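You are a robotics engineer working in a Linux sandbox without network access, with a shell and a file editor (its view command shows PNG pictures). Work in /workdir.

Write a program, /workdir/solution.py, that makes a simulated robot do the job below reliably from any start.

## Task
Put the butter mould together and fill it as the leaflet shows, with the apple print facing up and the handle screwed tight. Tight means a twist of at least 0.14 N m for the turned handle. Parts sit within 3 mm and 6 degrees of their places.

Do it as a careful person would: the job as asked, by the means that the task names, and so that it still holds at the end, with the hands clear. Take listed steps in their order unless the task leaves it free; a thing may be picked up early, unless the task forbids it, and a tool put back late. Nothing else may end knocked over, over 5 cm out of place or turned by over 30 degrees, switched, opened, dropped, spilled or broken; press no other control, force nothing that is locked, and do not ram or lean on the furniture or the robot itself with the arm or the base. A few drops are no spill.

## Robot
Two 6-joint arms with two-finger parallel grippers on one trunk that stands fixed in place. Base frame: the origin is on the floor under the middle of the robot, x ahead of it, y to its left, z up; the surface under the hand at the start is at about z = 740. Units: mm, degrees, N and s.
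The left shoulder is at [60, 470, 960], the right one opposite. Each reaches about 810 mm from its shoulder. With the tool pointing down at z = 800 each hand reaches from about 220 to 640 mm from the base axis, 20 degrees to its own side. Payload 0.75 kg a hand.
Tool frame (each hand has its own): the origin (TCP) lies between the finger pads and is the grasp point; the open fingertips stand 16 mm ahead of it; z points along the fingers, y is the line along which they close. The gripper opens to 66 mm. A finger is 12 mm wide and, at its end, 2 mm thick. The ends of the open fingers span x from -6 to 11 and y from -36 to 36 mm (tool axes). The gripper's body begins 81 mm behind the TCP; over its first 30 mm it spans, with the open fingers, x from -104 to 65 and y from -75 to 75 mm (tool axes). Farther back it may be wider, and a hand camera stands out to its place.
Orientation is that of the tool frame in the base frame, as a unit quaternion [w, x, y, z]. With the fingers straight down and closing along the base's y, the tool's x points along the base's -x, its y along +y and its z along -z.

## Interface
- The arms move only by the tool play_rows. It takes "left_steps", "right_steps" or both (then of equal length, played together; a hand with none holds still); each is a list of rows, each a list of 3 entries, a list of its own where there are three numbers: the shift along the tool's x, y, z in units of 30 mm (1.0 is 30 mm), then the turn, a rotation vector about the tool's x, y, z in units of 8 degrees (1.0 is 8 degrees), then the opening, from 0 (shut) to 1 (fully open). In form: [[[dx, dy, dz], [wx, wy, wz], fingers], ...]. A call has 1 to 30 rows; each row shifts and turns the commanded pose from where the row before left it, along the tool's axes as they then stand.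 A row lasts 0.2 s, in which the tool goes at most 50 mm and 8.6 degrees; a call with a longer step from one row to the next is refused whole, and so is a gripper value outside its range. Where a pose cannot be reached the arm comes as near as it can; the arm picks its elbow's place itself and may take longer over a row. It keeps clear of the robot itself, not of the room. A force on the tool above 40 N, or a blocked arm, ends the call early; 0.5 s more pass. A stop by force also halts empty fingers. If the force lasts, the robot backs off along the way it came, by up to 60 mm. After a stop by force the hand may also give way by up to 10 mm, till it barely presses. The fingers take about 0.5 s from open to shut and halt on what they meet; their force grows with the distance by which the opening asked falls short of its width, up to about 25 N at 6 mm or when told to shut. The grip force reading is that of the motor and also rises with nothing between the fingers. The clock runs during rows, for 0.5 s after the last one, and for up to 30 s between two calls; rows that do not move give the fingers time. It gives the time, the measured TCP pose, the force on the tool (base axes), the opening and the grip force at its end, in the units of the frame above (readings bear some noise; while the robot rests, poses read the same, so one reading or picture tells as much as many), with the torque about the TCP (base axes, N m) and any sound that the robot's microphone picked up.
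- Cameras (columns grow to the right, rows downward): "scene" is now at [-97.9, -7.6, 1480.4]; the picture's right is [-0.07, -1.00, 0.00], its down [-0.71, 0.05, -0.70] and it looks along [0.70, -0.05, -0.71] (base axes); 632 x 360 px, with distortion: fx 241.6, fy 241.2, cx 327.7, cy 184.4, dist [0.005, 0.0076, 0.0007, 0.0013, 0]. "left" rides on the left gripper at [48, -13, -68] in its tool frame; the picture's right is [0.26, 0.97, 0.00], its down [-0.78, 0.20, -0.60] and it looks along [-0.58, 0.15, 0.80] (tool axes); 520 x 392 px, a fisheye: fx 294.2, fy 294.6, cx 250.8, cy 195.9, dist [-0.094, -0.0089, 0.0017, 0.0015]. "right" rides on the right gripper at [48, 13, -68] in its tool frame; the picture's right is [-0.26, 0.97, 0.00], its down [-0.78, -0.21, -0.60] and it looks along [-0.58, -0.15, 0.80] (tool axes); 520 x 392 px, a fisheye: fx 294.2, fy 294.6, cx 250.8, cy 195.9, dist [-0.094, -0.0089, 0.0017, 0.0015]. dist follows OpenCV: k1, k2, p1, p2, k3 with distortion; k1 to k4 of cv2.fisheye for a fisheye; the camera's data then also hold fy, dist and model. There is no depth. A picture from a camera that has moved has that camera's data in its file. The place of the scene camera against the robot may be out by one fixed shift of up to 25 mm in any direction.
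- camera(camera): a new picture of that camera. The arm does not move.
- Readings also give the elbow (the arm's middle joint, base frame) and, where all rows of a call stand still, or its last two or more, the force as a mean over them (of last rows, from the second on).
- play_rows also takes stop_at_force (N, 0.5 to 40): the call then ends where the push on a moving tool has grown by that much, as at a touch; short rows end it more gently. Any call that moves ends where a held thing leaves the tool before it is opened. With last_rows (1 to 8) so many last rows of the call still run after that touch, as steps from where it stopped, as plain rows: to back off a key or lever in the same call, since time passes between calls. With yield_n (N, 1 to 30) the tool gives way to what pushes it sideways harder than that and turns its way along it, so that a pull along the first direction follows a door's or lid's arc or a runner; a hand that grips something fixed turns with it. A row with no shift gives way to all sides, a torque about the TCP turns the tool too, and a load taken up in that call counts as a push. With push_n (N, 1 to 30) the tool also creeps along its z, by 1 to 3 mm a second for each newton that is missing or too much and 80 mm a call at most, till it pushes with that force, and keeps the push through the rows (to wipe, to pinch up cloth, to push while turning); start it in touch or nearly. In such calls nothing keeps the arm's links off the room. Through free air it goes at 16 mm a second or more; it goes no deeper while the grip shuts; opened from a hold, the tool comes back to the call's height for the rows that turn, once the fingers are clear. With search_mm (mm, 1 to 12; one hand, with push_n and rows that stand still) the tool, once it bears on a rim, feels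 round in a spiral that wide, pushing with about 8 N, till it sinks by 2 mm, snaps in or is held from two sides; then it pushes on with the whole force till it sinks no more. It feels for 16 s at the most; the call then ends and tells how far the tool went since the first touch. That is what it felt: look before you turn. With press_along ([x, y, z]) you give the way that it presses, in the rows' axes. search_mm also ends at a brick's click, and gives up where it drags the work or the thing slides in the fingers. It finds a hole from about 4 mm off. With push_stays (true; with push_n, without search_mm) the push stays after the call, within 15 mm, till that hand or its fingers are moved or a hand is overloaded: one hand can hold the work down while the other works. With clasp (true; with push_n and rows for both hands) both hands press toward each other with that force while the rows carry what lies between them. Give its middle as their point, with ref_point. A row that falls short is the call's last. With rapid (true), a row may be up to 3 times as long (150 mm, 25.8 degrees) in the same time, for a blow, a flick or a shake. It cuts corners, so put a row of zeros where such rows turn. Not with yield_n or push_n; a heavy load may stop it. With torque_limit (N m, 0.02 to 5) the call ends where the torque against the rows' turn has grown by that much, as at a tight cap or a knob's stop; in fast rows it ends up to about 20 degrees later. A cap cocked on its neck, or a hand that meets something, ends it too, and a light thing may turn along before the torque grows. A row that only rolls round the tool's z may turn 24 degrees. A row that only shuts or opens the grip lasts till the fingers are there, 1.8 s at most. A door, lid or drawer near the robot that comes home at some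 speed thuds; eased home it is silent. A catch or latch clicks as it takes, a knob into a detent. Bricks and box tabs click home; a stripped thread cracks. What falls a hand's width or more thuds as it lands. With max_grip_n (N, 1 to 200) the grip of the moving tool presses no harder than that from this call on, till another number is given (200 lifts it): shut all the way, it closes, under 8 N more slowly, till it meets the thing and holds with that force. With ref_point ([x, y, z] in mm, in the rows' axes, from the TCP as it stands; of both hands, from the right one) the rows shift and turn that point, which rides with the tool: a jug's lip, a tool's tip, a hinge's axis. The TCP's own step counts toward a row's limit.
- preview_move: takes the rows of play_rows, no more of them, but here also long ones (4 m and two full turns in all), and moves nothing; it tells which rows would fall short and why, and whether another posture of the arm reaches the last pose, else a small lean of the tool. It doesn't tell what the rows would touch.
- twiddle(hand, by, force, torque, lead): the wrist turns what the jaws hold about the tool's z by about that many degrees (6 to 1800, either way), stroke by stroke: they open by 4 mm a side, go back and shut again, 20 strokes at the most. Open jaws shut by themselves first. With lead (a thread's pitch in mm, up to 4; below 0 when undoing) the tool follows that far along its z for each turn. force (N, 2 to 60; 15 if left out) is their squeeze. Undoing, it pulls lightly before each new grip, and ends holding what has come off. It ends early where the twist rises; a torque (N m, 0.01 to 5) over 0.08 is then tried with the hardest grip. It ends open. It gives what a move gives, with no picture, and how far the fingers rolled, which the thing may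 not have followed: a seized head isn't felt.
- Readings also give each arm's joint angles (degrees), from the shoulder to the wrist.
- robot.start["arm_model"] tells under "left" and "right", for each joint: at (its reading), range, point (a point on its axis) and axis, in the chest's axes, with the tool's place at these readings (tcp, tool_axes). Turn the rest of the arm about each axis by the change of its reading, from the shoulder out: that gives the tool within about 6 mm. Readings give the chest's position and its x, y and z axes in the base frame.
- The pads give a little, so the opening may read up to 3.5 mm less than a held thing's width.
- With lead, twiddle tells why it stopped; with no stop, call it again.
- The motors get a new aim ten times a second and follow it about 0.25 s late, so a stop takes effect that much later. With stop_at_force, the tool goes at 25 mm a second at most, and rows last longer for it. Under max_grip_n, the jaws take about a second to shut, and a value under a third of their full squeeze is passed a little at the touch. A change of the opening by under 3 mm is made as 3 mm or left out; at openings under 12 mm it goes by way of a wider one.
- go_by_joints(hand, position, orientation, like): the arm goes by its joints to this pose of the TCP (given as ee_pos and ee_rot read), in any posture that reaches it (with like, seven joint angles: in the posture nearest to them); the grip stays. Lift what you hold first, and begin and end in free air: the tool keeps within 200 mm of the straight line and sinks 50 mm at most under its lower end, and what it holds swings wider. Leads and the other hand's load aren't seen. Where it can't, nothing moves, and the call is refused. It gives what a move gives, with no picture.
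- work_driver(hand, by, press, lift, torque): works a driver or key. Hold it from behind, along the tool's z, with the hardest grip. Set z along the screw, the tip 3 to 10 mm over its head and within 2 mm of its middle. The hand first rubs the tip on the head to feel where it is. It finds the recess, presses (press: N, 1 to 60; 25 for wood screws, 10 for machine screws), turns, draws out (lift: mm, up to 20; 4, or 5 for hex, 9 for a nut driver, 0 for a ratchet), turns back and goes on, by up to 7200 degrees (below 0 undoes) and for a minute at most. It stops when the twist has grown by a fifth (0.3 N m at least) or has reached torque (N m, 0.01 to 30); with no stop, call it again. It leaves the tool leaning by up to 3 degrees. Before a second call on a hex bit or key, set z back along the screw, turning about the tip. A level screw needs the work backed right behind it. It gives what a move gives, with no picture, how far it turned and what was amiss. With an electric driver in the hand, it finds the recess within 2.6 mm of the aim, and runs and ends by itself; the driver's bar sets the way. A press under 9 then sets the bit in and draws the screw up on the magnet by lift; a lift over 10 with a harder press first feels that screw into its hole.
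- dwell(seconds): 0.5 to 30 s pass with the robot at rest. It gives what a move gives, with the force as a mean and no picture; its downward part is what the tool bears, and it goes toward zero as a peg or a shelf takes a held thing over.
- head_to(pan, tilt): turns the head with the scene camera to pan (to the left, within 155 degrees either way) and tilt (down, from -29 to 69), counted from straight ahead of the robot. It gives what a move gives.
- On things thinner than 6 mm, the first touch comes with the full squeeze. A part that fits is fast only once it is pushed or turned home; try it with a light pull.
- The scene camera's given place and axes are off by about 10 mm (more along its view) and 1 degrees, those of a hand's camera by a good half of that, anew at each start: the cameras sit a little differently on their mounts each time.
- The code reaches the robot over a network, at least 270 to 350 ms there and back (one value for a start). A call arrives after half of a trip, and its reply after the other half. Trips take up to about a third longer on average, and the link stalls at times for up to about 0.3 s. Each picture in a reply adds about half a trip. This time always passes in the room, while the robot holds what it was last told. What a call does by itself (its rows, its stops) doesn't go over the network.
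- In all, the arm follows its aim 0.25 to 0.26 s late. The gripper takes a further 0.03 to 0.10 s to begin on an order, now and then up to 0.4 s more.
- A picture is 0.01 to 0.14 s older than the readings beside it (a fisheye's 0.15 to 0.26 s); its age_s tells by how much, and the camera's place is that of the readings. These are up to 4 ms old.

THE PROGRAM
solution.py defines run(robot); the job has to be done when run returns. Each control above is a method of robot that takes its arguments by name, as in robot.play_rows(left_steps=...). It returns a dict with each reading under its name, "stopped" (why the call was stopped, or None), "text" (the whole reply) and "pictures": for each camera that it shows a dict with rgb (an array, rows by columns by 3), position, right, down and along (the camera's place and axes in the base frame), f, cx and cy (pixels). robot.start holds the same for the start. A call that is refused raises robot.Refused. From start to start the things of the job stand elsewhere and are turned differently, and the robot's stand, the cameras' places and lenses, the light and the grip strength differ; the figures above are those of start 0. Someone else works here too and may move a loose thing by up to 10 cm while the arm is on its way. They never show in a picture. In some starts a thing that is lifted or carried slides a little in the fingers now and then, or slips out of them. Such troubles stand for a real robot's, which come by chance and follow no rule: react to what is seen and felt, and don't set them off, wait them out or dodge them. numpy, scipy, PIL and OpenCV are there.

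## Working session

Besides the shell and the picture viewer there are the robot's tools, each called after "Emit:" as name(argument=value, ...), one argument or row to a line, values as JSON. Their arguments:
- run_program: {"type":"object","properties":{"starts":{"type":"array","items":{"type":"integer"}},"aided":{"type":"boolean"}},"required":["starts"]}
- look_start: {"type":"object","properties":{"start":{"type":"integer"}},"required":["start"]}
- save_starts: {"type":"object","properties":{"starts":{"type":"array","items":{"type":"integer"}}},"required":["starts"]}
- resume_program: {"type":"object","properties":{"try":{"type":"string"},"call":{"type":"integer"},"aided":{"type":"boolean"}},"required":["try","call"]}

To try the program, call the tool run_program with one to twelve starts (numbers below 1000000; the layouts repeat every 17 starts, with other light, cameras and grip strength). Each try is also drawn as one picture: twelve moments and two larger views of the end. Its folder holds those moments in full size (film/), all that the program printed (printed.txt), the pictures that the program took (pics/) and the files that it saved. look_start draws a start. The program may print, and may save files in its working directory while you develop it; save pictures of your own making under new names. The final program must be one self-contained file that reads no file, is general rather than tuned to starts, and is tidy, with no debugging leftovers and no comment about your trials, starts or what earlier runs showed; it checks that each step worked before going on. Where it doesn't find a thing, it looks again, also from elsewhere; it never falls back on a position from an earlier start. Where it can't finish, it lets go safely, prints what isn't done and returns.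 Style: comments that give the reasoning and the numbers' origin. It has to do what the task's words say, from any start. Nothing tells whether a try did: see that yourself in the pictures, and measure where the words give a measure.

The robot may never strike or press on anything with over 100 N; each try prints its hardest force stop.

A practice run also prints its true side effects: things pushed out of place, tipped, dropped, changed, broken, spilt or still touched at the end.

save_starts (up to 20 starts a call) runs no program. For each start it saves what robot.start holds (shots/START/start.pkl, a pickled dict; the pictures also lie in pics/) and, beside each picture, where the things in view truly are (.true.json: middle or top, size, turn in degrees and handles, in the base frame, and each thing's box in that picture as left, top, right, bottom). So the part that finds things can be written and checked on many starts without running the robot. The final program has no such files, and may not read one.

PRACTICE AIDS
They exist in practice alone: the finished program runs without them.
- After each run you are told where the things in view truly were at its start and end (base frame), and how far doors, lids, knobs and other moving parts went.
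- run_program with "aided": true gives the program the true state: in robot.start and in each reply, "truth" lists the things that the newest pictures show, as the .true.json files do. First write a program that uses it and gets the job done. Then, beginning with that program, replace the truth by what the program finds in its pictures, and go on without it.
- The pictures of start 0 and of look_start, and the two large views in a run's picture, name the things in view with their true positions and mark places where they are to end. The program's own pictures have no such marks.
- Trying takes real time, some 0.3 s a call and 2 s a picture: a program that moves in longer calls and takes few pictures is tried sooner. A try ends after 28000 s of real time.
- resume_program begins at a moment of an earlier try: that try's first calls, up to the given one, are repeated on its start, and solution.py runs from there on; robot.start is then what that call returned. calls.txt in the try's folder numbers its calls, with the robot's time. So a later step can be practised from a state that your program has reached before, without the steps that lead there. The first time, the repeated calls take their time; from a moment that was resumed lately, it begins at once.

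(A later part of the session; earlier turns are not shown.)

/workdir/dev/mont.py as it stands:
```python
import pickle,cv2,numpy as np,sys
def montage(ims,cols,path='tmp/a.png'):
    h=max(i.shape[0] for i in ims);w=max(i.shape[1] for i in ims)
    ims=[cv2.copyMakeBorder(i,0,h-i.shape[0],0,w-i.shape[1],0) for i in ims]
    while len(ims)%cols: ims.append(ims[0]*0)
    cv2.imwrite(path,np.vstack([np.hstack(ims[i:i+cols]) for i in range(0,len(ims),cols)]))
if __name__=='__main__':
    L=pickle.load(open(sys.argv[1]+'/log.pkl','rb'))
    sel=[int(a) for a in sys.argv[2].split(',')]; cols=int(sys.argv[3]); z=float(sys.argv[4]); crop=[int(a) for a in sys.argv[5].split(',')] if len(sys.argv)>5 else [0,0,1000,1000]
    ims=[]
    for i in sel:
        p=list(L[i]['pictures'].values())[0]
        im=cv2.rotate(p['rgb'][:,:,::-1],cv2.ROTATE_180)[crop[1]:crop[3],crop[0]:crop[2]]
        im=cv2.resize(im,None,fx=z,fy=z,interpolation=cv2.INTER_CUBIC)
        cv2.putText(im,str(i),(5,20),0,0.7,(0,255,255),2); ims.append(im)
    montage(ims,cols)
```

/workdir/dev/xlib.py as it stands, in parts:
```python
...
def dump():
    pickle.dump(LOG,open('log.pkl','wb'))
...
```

View /workdir/tmp/b.png

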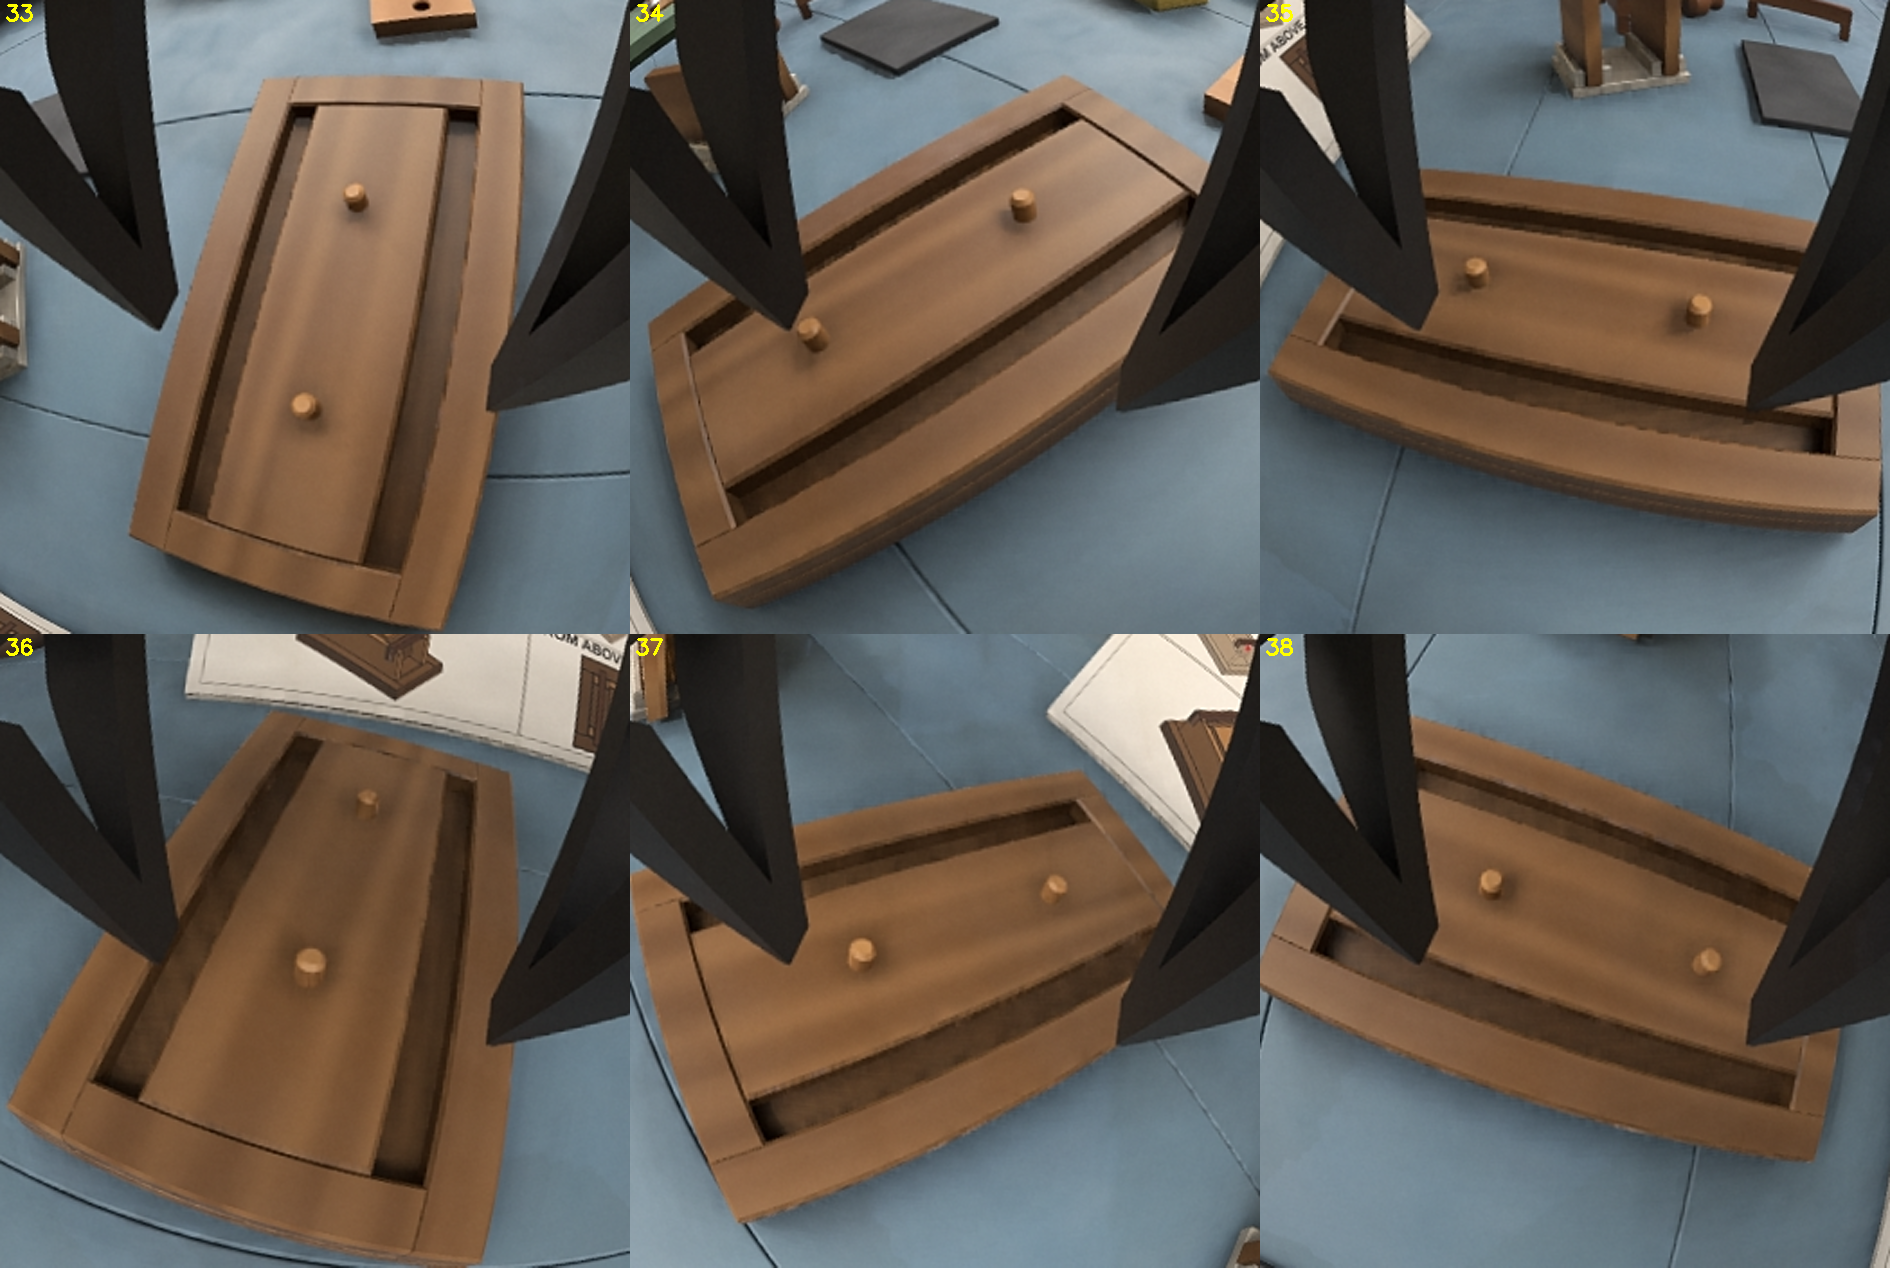

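View /workdir/tmp/a.png

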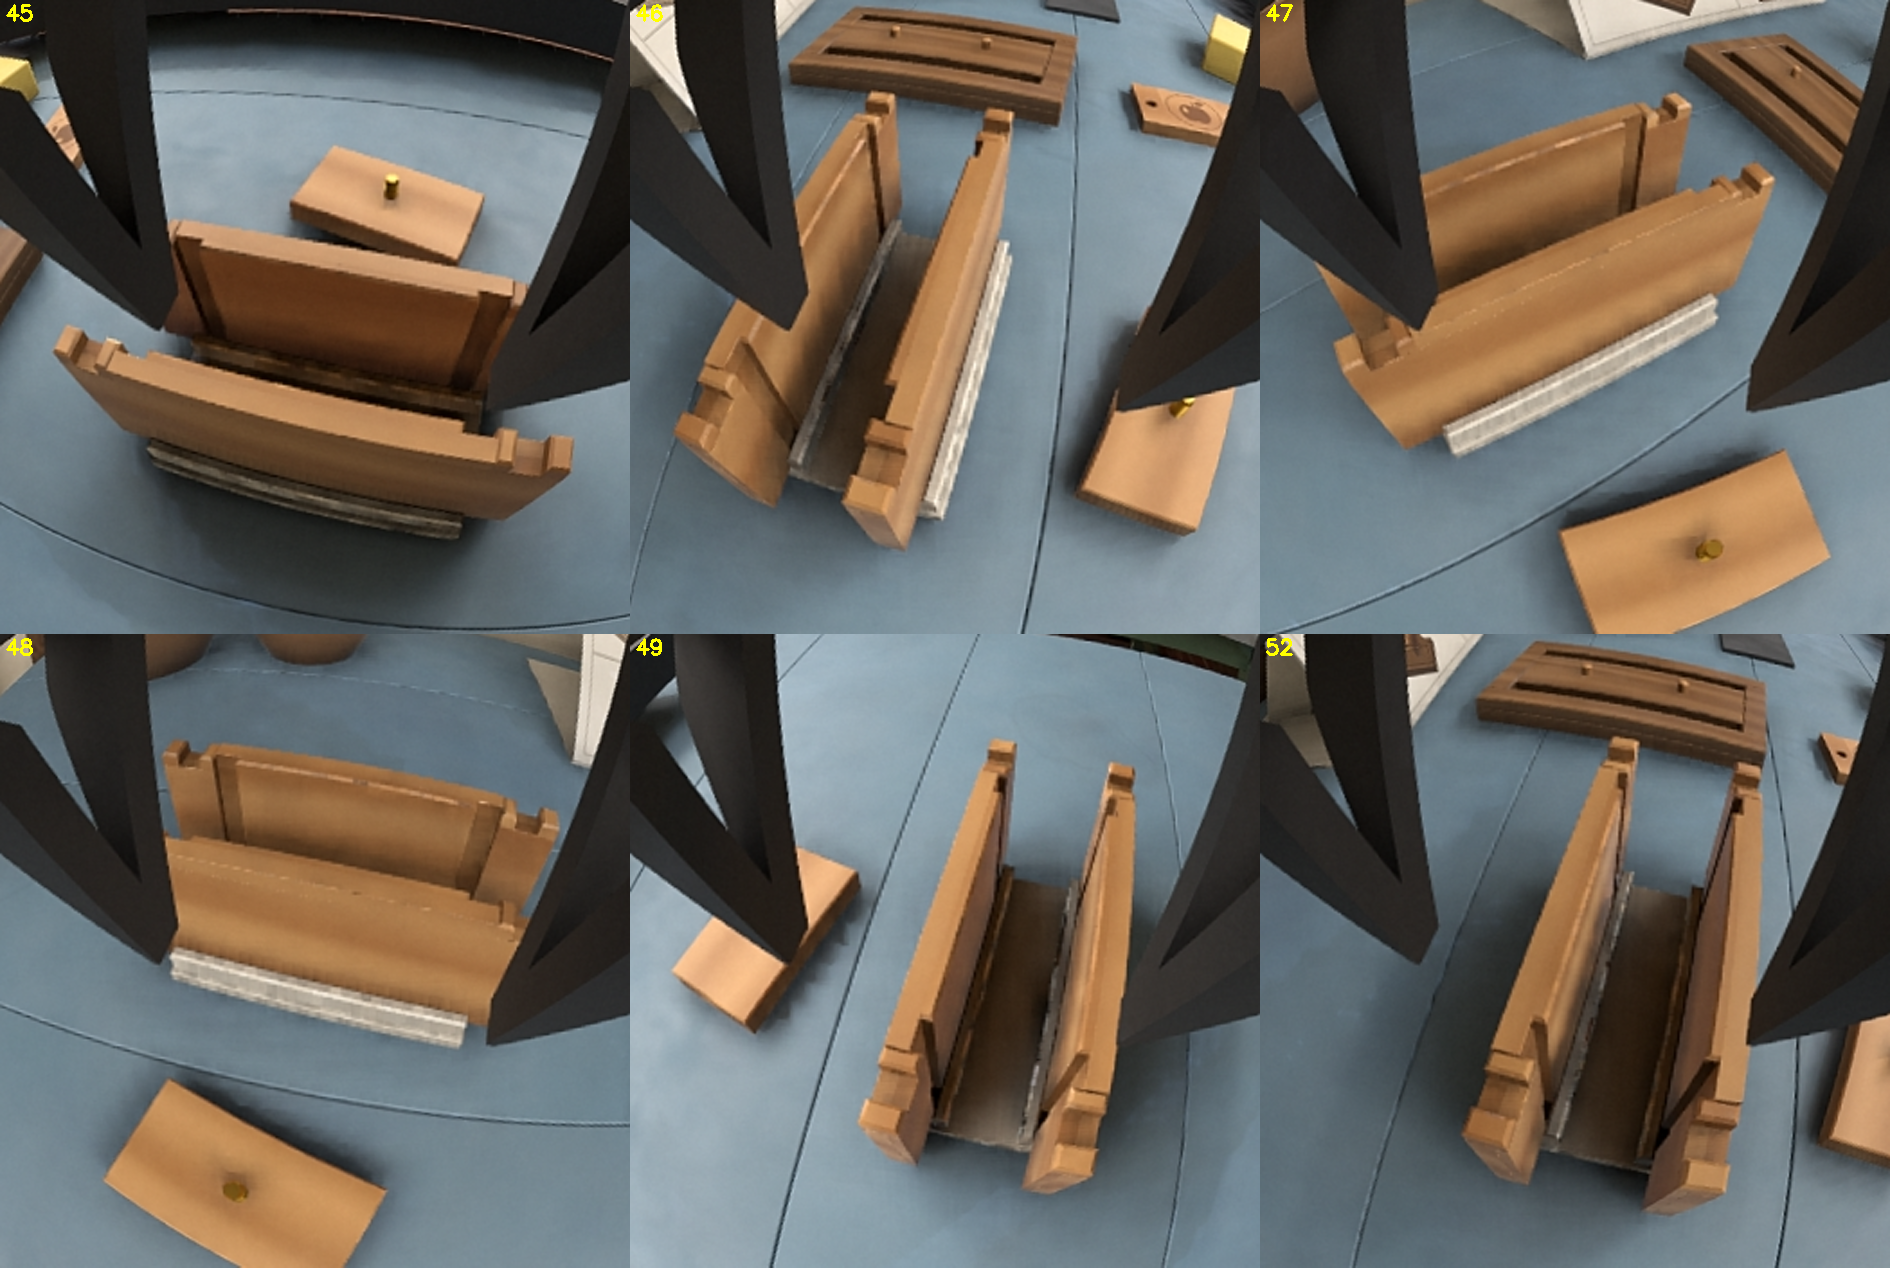

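```bash
cd /workdir; python dev/mont.py runs/005_start13 27,28,29,30,31,32,39,41,57,58,7,8,21,23,25 5 1.9 160,90,360,300; cp tmp/a.png tmp/b.png; python - <<'EOF'
import pickle,cv2,numpy as np,sys
sys.path.insert(0,'dev'); from mont import montage
out=[]
for h in('left','right'):
    acc=np.mean([pickle.load(open(f'shots/{s}/start.pkl','rb'))['pictures'][h]['rgb'].astype(float) for s in range(17)],0)
    out.append(cv2.resize((255*(acc/255)**0.6).astype(np.uint8)[:,:,::-1],None,fx=1.5,fy=1.5))
montage(out,2)
EOF
```

```text
(no output)
```

View /workdir/tmp/b.png

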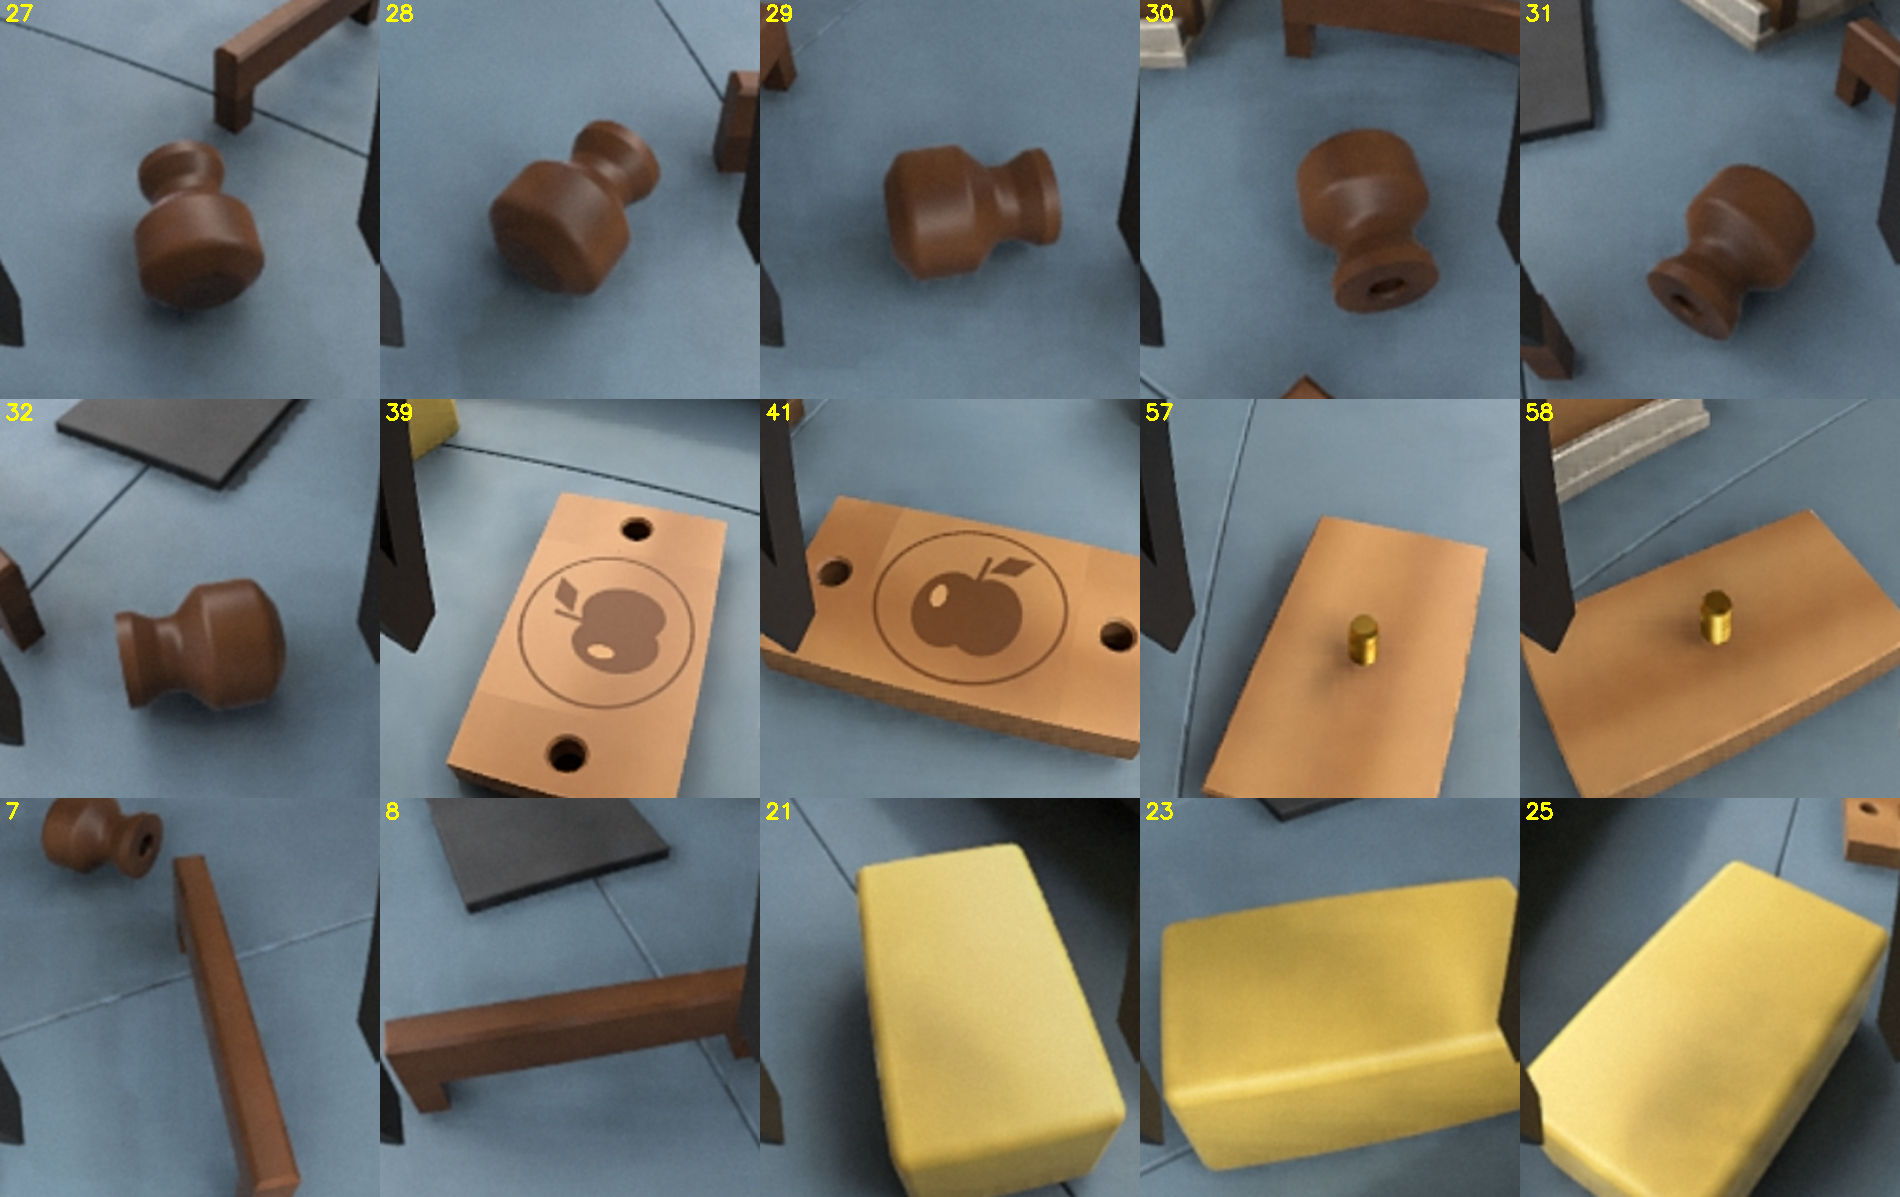

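View /workdir/tmp/a.png

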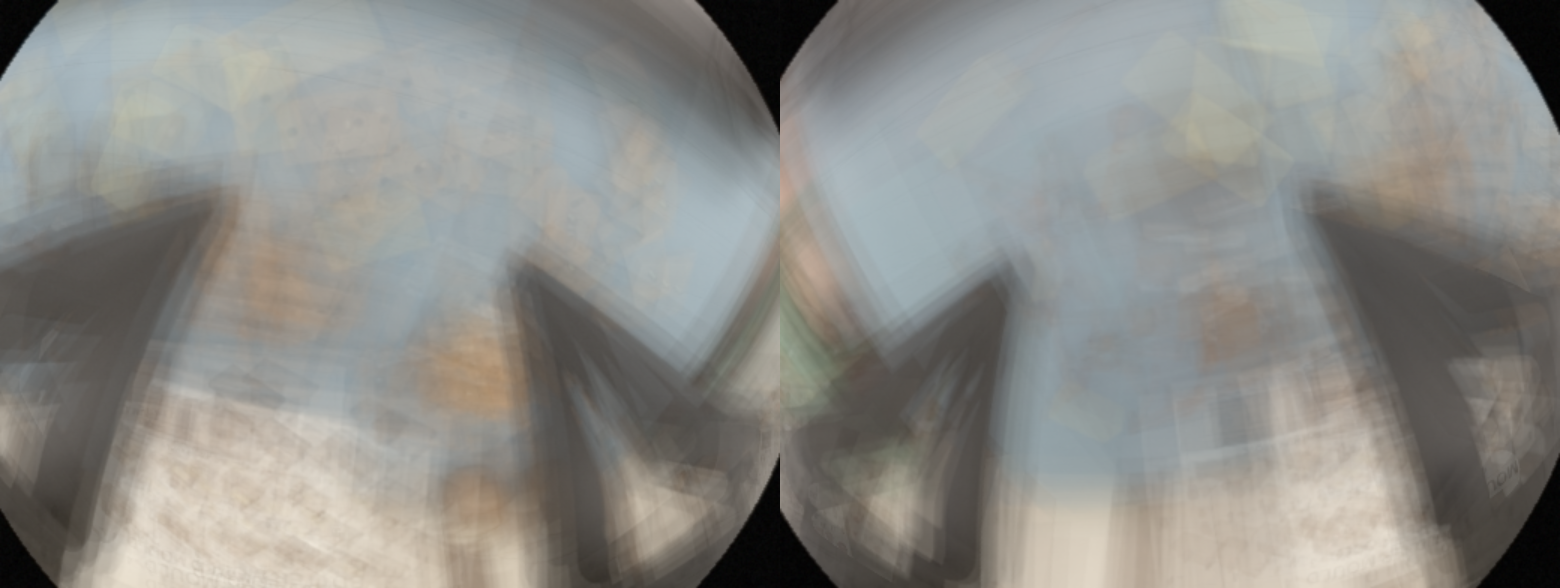

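```bash
cd /workdir; cat > dev/vis0.py <<'EOF'
import numpy as np, cv2, pickle
from scipy.spatial.transform import Rotation as Rot
def pose(R=None,p=None):
    T=np.eye(4)
    if R is not None: T[:3,:3]=R
    if p is not None: T[:3,3]=p
    return T
def inv(T): return pose(T[:3,:3].T,-T[:3,:3].T@T[:3,3])
def rotv(v): return cv2.Rodrigues(np.radians(np.asarray(v,float)))[0]
def step(v): return pose(rotv(v[3:]),v[:3])
def unstep(T): return np.r_[T[:3,3],Rot.from_matrix(T[:3,:3]).as_rotvec(degrees=True)]
def app(T,P): return P@T[:3,:3].T+T[:3,3]
def Rz(d): return rotv([0,0,d])
def Ry(d): return rotv([0,d,0])
def Rx(d): return rotv([d,0,0])
def quat2R(q): return Rot.from_quat([q[1],q[2],q[3],q[0]]).as_matrix()
class Pic:
    def __init__(s,p):
        s.rgb=p['rgb'];s.f=np.array([p['f'],p['fy']]);s.c=np.array([p['cx'],p['cy']]);s.k=np.array(p['dist']);s.fish=p['model']=='fisheye'
        R=np.c_[p['right'],p['down'],p['along']];U,_,V=np.linalg.svd(R);s.T=pose(U@V,p['position'])
        s.h,s.w=s.rgb.shape[:2]
        L=np.log(cv2.GaussianBlur(s.rgb.astype(np.float32),(0,0),0.6)+12)
        s.feat=np.dstack([L.mean(2),(L[...,0]-L[...,2])*0.8,(L[...,1]-(L[...,0]+L[...,2])/2)*0.8])
        m=cv2.GaussianBlur(s.rgb.astype(np.float32),(0,0),1.0)
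        s.wood=(m[...,0]-m[...,2])/(m[...,0]+m[...,2]+20)
        dark=((m.max(2)<75)&(np.abs(s.wood)<0.09)).astype(np.uint8)
        dark=cv2.morphologyEx(dark,cv2.MORPH_OPEN,np.ones((7,7),np.uint8))
        s.dark=dark>0
        s.bad=cv2.dilate(dark,np.ones((9,9),np.uint8))>0
    def proj(s,P):
        if s.fish:
            r=np.hypot(P[...,0],P[...,1])+1e-9;t=np.minimum(np.arctan2(r,P[...,2]),1.4);t2=t*t;k=s.k
            d=t*(1+t2*(k[0]+t2*(k[1]+t2*(k[2]+t2*k[3]))))/r
            return P[...,:2]*d[...,None]*s.f+s.c
        x,y=P[...,0]/P[...,2],P[...,1]/P[...,2];r=x*x+y*y;k=s.k;g=1+r*(k[0]+r*(k[1]+r*k[4]))
        return np.stack([x*g+2*k[2]*x*y+k[3]*(r+2*x*x),y*g+k[2]*(r+2*y*y)+2*k[3]*x*y],-1)*s.f+s.c
    def ray(s,uv):
        uv=np.asarray(uv,float).reshape(-1,2);m=(uv-s.c)/s.f;r=np.hypot(*m.T)+1e-9;t=r.copy();k=s.k
        for _ in range(20):
            t2=t*t;t=r/(1+t2*(k[0]+t2*(k[1]+t2*(k[2]+t2*k[3]))))
        return np.c_[m/r[:,None]*np.sin(t)[:,None],np.cos(t)]
class Shape:
    def __init__(s,boxes,lathes=(),circles=(),gap=3.,fixed=None):
        s.B=np.array([[b[0::2],b[1::2]] for b in boxes],float).reshape(-1,2,3);s.lathes=[(np.array(c,float),np.array(p,float)) for c,p in lathes]
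        P=[];D=[];E=[];e=0
        for lo,hi in s.B:
            for a in range(3):
                b,c=(a+1)%3,(a+2)%3
                for u in (lo,hi):
                    for v in (lo,hi):
                        n=fixed[len(P)] if fixed else max(1,int((hi[a]-lo[a]-2)/gap))
                        q=np.zeros((n,3));q[:,a]=lo[a]+1+(hi[a]-lo[a]-2)*(np.arange(n)+.5)/n;q[:,b]=u[b];q[:,c]=v[c]
                        P.append(q);D.append(np.tile(np.eye(3)[a],(n,1)));E.append(np.full(n,e));e+=1
        s.counts=[len(q) for q in P]
        if P:
            P=np.vstack(P);D=np.vstack(D);E=np.concatenate(E)
            U,V=np.roll(D,1,1),np.roll(D,2,1)
            k=sum(s.inside(P+.2*(i*U+j*V)).astype(int) for i in(1,-1) for j in(1,-1))
            s.keep=k%2==1
        else: P=np.zeros((0,3));D=P;E=np.zeros(0,int);s.keep=np.zeros(0,bool)
        for x,y,z,r in circles:
            n=24 if r>8 else 10;a=np.arange(n)*2*np.pi/n
            P=np.vstack([P,np.c_[x+r*np.cos(a),y+r*np.sin(a),z+0*a]]);D=np.vstack([D,np.c_[-np.sin(a),np.cos(a),0*a]]);E=np.r_[E,np.full(n,e)];e+=1;s.keep=np.r_[s.keep,np.ones(n,bool)]
        s.P,s.D,s.E=P,D,E
    def inside(s,P): return ((P[:,None]>s.B[:,0])&(P[:,None]<s.B[:,1])).all(2).any(1)
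    def edges(s,eye):
        P,D,E,K=[s.P],[s.D],[s.E],[s.keep];e=1000
        for c,prof in s.lathes:
            v=eye-np.r_[c,0];rho=np.hypot(*v[:2]);phi=np.arctan2(v[1],v[0])
            for (z0,r0),(z1,r1) in zip(prof[:-1],prof[1:]):
                if z1-z0<.5: continue
                m=(r1-r0)/(z1-z0);cs=(r0+m*(v[2]-z0))/rho;ok=abs(cs)<1
                for sg in(1,-1):
                    a=phi+sg*np.arccos(np.clip(cs,-1,1));u=np.array([np.cos(a),np.sin(a)]);t=(np.arange(3)+.5)/3
                    P.append(np.c_[c+np.outer(r0+(r1-r0)*t,u),z0+(z1-z0)*t]);d=np.r_[m*u,1];D.append(np.tile(d/np.linalg.norm(d),(3,1)));E.append(np.full(3,e));e+=1;K.append(np.full(3,ok))
        return np.vstack(P),np.vstack(D),np.concatenate(E),np.concatenate(K)
    def hides(s,eye,P):
        out=np.zeros(len(P),bool);d=P-eye;L=np.linalg.norm(d,axis=1)
        if len(s.B):
            iv=1/np.where(abs(d)<1e-9,1e-9,d)[:,None];a=(s.B[:,0]+.05-eye)*iv;b=(s.B[:,1]-.05-eye)*iv
            t0=np.minimum(a,b).max(2);t1=np.maximum(a,b).min(2)
            out|=((t0<t1)&(t0<1-.3/L[:,None])&(t1>0)).any(1)
        for c,prof in s.lathes:
            Q=P[:,None]-(d/L[:,None])[:,None]*np.arange(1,60,1.)[:,None]
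            out|=(np.hypot(Q[...,0]-c[0],Q[...,1]-c[1])<np.interp(Q[...,2],prof[:,0],prof[:,1],0,0)-.3).any(1)
        return out
def samples(pic,Tc,bodies):
    "visible edge samples of each body: list of (idx, world P, world D)"
    out=[];eye=Tc[:3,3];Ti=inv(Tc)
    for S,T in bodies:
        P,D,E,K=S.edges(app(inv(T),eye));W=app(T,P);C=app(Ti,W);uv=pic.proj(C)
        ok=K&(uv>6).all(1)&(uv[:,0]<pic.w-7)&(uv[:,1]<pic.h-7)&(C[:,2]>0.35*np.linalg.norm(C,axis=1))
        i=np.nonzero(ok)[0]
        for S2,T2 in bodies:
            if len(i): J=inv(T2);i=i[~S2.hides(app(J,eye),app(J,W[i]))]
        out.append((i,W[i],D[i]@T[:3,:3].T,E[i]))
    return out
def profile(pic,uv,n,L):
    k=np.arange(-L-1,L+1.01,.5);t=n[:,::-1]*[1,-1]
    acc=0
    for j in(-2,-1,0,1,2):
        g=(uv[:,None]+k[None,:,None]*n[:,None]+j*t[:,None]).astype(np.float32)
        acc=acc+cv2.remap(pic.feat,g[...,0],g[...,1],cv2.INTER_LINEAR,borderMode=cv2.BORDER_REPLICATE)
    G=np.linalg.norm(acc[:,4:]-acc[:,:-4],axis=2)/5
    k=k[2:-2];g=np.round(uv[:,None]+k[None,:,None]*n[:,None]).astype(int)
    G[pic.bad[g[...,1].clip(0,pic.h-1),g[...,0].clip(0,pic.w-1)]]=0
    return k,G
def match(pic,uv,n,sig):
    L=int(min(25,max(3,2.5*sig)));k,G=profile(pic,uv,n,L)
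    pk=np.zeros_like(G,bool);pk[:,1:-1]=(G[:,1:-1]>=G[:,:-2])&(G[:,1:-1]>G[:,2:])&(G[:,:-2]>0)&(G[:,2:]>0)
    sc=pk*(G**2/(G**2+.1**2))*np.exp(-.5*(k/sig)**2)*(G>.035)
    j=sc.argmax(1).clip(1,len(k)-2);r=np.arange(len(uv));a,b,c=G[r,j-1],G[r,j],G[r,j+1]
    off=k[j]+.25*np.clip((a-c)/(a-2*b+c-1e-9),-1,1)
    return off,sc[r,j]
def normals(pic,Tc,W,D):
    Ti=inv(Tc);uv=pic.proj(app(Ti,W));t=pic.proj(app(Ti,W+.1*D))-uv;t/=np.linalg.norm(t,axis=1)[:,None]+1e-12
    return uv,t[:,::-1]*[1,-1]
def fitcam(pic,Tc,bodies,sigs=(8,6,4,3,2,1.5,1,1),prior=(20,5)):
    T0=Tc
    for sig in sigs:
        S=samples(pic,Tc,bodies);W=np.vstack([x[1] for x in S]);D=np.vstack([x[2] for x in S])
        uv,n=normals(pic,Tc,W,D);off,w=match(pic,uv,n,sig)
        J=np.stack([((pic.proj(app(inv(Tc@step(e*.01)),W))-uv)*n).sum(1)/.01 for e in np.eye(6)],1)
        Pi=np.diag(1/np.repeat(prior,3)**2.);x=np.zeros(6);x0=unstep(inv(Tc)@T0)
        for _ in range(4):
            ww=w/(1+((off-J@x)/(.6*sig))**2)/sig**2/3
            x=np.linalg.solve(J.T@(J*ww[:,None])+Pi,J.T@(ww*off)+Pi@x0)
        Tc=Tc@step(x)
    good=~pic.bad[uv[:,1].astype(int),uv[:,0].astype(int)]
    return Tc,w[good].mean()
def overlay(pic,Tc,bodies,z=3,crop=None):
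    im=cv2.resize(pic.rgb[:,:,::-1],None,fx=z,fy=z,interpolation=cv2.INTER_CUBIC)
    for i,W,D,E in samples(pic,Tc,bodies):
        for u in pic.proj(app(inv(Tc),W)):
            if not pic.dark[int(u[1]),int(u[0])]: cv2.circle(im,tuple(np.round((u+.5)*z*16-8).astype(int)),int(14),(0,255,0),-1,cv2.LINE_AA,4)
    im=cv2.rotate(im,cv2.ROTATE_180)
    if crop: im=im[int(crop[1]*z):int(crop[3]*z),int(crop[0]*z):int(crop[2]*z)]
    return im
EOF
cat > dev/models0.py <<'EOF'
from vis0 import *
DIM=dict(bh=24,sl=89.5,si=29,so=44,sd=10,px=38,pr=4,
 gx0=52,gx1=65,gd=4,st=70,n0=68,n1=80,k0=63,
 cb=18,ci=42, ph=12,sr=4,hx=38,hr=5,ring=24,
 rw=7,rh=20,rg=14,rw2=7,rg2=12,sp=28,sp2=26,
 bl=108,bw=62,sL=88,sT=6,sH=76,eT=5,eW=33,eH=66,cT=5,cL=52,cH=37,pL=50,pW=28.5,pH=12,qL=50.5,qW=28.5,
 h1=3,hr0=12.5,h2=10,hr1=8.5,h3=14,hr1b=8.5,h4=22,h5=36,hr2=9,hR=17)
def shapes(d,fix=None):
    g=type('G',(),d);S={};f=(lambda n:fix[n].counts) if fix else (lambda n:None)
    def add(n,*a,**k): S[n]=Shape(*a,fixed=f(n),**k)
    add('mould base',[(-g.bl,g.bl,-g.bw,g.bw,0,g.bh-g.sd),(-g.bl,g.bl,g.so,g.bw,g.bh-g.sd,g.bh),(-g.bl,g.bl,-g.bw,-g.so,g.bh-g.sd,g.bh),(-g.sl,g.sl,-g.si,g.si,g.bh-g.sd,g.bh),(g.sl,g.bl,-g.so,g.so,g.bh-g.sd,g.bh),(-g.bl,-g.sl,-g.so,g.so,g.bh-g.sd,g.bh)],
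        [((x,0),[(g.bh,g.pr),(33,g.pr)]) for x in(-g.px,g.px)],[(x,0,33,g.pr-.5) for x in(-g.px,g.px)])
    T=g.sT
    b=[(-g.sL,g.sL,-T,T-g.gd,0,g.st),(-g.gx0,g.gx0,T-g.gd,T,0,g.st),(g.gx1,g.sL,T-g.gd,T,0,g.st),(-g.sL,-g.gx1,T-g.gd,T,0,g.st)]
    for a,c in((g.k0,g.n0),(g.n1,g.sL)): b+=[(a,c,-T,T,g.st,g.sH),(-c,-a,-T,T,g.st,g.sH)]
    add('grooved side',b)
    add('end board',[(-g.eT,g.eT,-g.eW,g.eW,0,g.eH)])
    add('mould clamp',[(-g.cT,g.cT,-g.cL,g.cL,g.cb,g.cH),(-g.cT,g.cT,g.ci,g.cL,0,g.cb),(-g.cT,g.cT,-g.cL,-g.ci,0,g.cb)])
    add('apple print board',[(-g.pL,g.pL,-g.pW,g.pW,0,g.pH)],circles=[(-g.hx,0,g.pH,g.hr),(g.hx,0,g.pH,g.hr)])
    add('pressing board',[(-g.qL,g.qL,-g.qW,g.qW,0,g.ph)],[((0,0),[(g.ph,g.sr),(30,g.sr)])],[(0,0,30,g.sr-.3)])
    add('butter block',[(-48.5,48.5,-26.5,26.5,.5,43.5)])
    add('butter slate',[(-65,65,-42,42,0,7)])
    pr=[(0,g.hr0),(g.h1,g.hr0),(g.h2,g.hr1),(g.h3,g.hr1b),(g.h4,g.hR),(g.h5,g.hR),(42,g.hr2)]
    add('turned handle',[],[((0,0),pr)],[(0,0,0,g.hr0),(0,0,g.h5,g.hR),(0,0,g.h4,g.hR),(0,0,42,g.hr2)])
    for n,L,W,sp,gp,w in(('long rack',70,44,g.sp,g.rg,g.rw),('short rack',30,41,g.sp2,g.rg2,g.rw2)):
        b=[(-L,L,-W,W,0,8)]
        for c in(sp,-sp): b+=[(-L,L,c+gp/2,c+gp/2+w,8,g.rh),(-L,L,c-gp/2-w,c-gp/2,8,g.rh)]
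        add(n,b)
    return S
def truepose(t):
    R=Rz(t['yaw'])
    if t['name']=='turned handle' and t['tilt']>45: R=R@Ry(90)
    return pose(R,np.array(t['centre'][:2]+[np.mean(t['foot_top_z'])])-R[:,2]*t['size'][2]/2)
EOF
cat > dev/f1.py <<'EOF'
import sys; sys.path.insert(0,'dev')
from models0 import *; from mont import montage
L=pickle.load(open('runs/005_start13/log.pkl','rb'))
S=shapes(DIM);TH={}
for r in L:
    for t in r['truth']: TH[(t['name'],tuple(t['centre']))]=t
B=[(S[t['name']],truepose(t)) for t in TH.values() if t['name'] in S]
rng=np.random.default_rng(0);out=[]
for i,r in enumerate(L):
    h=list(r['pictures'])[0];pic=Pic(r['pictures'][h])
    # coarse: points inside the wooden things should look wooden
    P=np.vstack([app(T,rng.uniform(b[0],b[1],(int(3+np.prod(np.sort(b[1]-b[0])[1:])/60),3))) for (s,T),t in zip(B,[t for t in TH.values() if t['name'] in S]) if 'rack' not in t['name'] and 'slate' not in t['name'] for b in s.B])
    M=cv2.GaussianBlur(np.where(pic.dark,0,np.clip(pic.wood*10,-1,.4)).astype(np.float32),(0,0),2)
    def sc(x):
        C=app(inv(pic.T@step(x)),P);u=pic.proj(C).astype(np.float32)
        w=(150/np.linalg.norm(C,axis=1))*(C[:,2]>0)
        return (cv2.remap(M,u[None,:,0],u[None,:,1],cv2.INTER_LINEAR)[0]*w).sum()
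    X=rng.normal(size=(400,6))*[5,5,5,3,3,3]
    for it in range(5):
        v=np.array([sc(x) for x in X]);E=X[np.argsort(-v)[:25]];X=E[rng.integers(25,size=150)]+rng.normal(size=(150,6))*E.std(0)*.6
    res=[fitcam(pic,pic.T@step(x),B) for x in (E.mean(0),E[0])]
    Tc,q=max(res,key=lambda a:a[1]);out.append(Tc)
    print(i,h,r['tag'],round(q,2),(Tc[:3,3]-pic.T[:3,3]).round(1),unstep(Tc@inv(pic.T))[3:].round(1))
pickle.dump((out,list(TH.values())),open('tmp/cams13.pkl','wb'))
montage([overlay(Pic(list(L[i]['pictures'].values())[0]),out[i],B,2.6,(90,40,440,340)) for i in (34,47,3,29)],2)
EOF
time python dev/f1.py | awk 'NR%2==0'
```

```text
1 right end board 0.6 [-8.1  4.1  4.3] [-0.9 -1.7  3.1]
3 right end board 0.61 [0.6 0.6 5.1] [-1.  -1.6  3.2]
5 right mould clamp 0.52 [-3.9  6.3  5.3] [-0.6 -0.8  3.5]
7 right mould clamp 0.59 [-2.7  1.3  7. ] [-1.4 -0.2  3.7]
9 right mould clamp 0.59 [3.9 4.5 5.9] [-0.9 -1.2  3.7]
11 right end board 0.57 [-7.7  6.7  3.9] [-1.6 -2.1  2.8]
13 right end board 0.57 [-2.5 -0.5  4.3] [-1.  -1.4  2.8]
15 right end board 0.61 [1.5 4.9 8. ] [-1.5 -1.7  3. ]
17 right mould clamp 0.61 [-5.8  3.5  5.5] [-0.8 -1.3  3.1]
19 right mould clamp 0.53 [ 1.2 -1.   3.5] [-0.9 -1.2  3.1]
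21 right butter block 0.23 [ 1.9 -3.7 -3.8] [6.5 5.6 7. ]
23 right butter block 0.58 [-5.5  1.2  5.8] [ 0.1 -0.6  3.7]
25 right butter block 0.41 [ 3.9 -1.1  6.9] [ 0.1 -0.8  3.9]
27 right turned handle 0.57 [-1.5  6.1  5.7] [-0.7 -1.   3.1]
29 right turned handle 0.42 [-3.1  0.1  6.1] [ 0.3 -0.6  3.2]
31 right turned handle 0.61 [3.8 0.5 5.6] [-1.1 -1.1  3.7]
33 left mould base 0.67 [-0.9  1.4  9.7] [-1.  -0.9  0.4]
35 left mould base 0.64 [-1.1  3.2  7.7] [-0.4 -0.3  0.3]
37 left mould base 0.61 [-4.2 -0.1  7.8] [-1.4  0.1  0.3]
39 left apple print board 0.68 [ 1.3 -1.6  6.4] [-0.6 -0.6  0.4]
41 left apple print board 0.64 [-2.9  1.5  5.3] [-0.3 -0.5  0.8]
43 left apple print board 0.66 [-3.9 -2.   5.8] [-1.5 -0.3  0.6]
45 left grooved side 0.58 [3.3 0.8 4.1] [-1.6 -0.7  0.2]
47 left grooved side 0.47 [ 0.5  6.2 -1.3] [-1.7  0.4 -0.1]
49 left grooved side 0.63 [ 0.1 -1.8  2.3] [-1.4  0.5  0. ]
51 left grooved side 0.57 [ 5.1 -1.5  3.9] [-1.4 -0.5 -0.2]
53 left grooved side 0.42 [-3.   5.1 -0.6] [-1.1 -0.8 -0.1]
55 left grooved side 0.62 [-0.3 -1.3  4.1] [-1.9  0.3 -0. ]
57 left pressing board 0.59 [-0.7  3.6  3.3] [-0.8 -0.8  0.8]
59 left pressing board 0.22 [ 2.6 -7.9  1.3] [ 5.1  0.9 -1.7]
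61 left pressing board 0.21 [  7.7 -11.3  14.4] [ 1.3 -1.3 -0.2]
real	0m55.464s
user	0m55.255s
sys	0m0.563s
```

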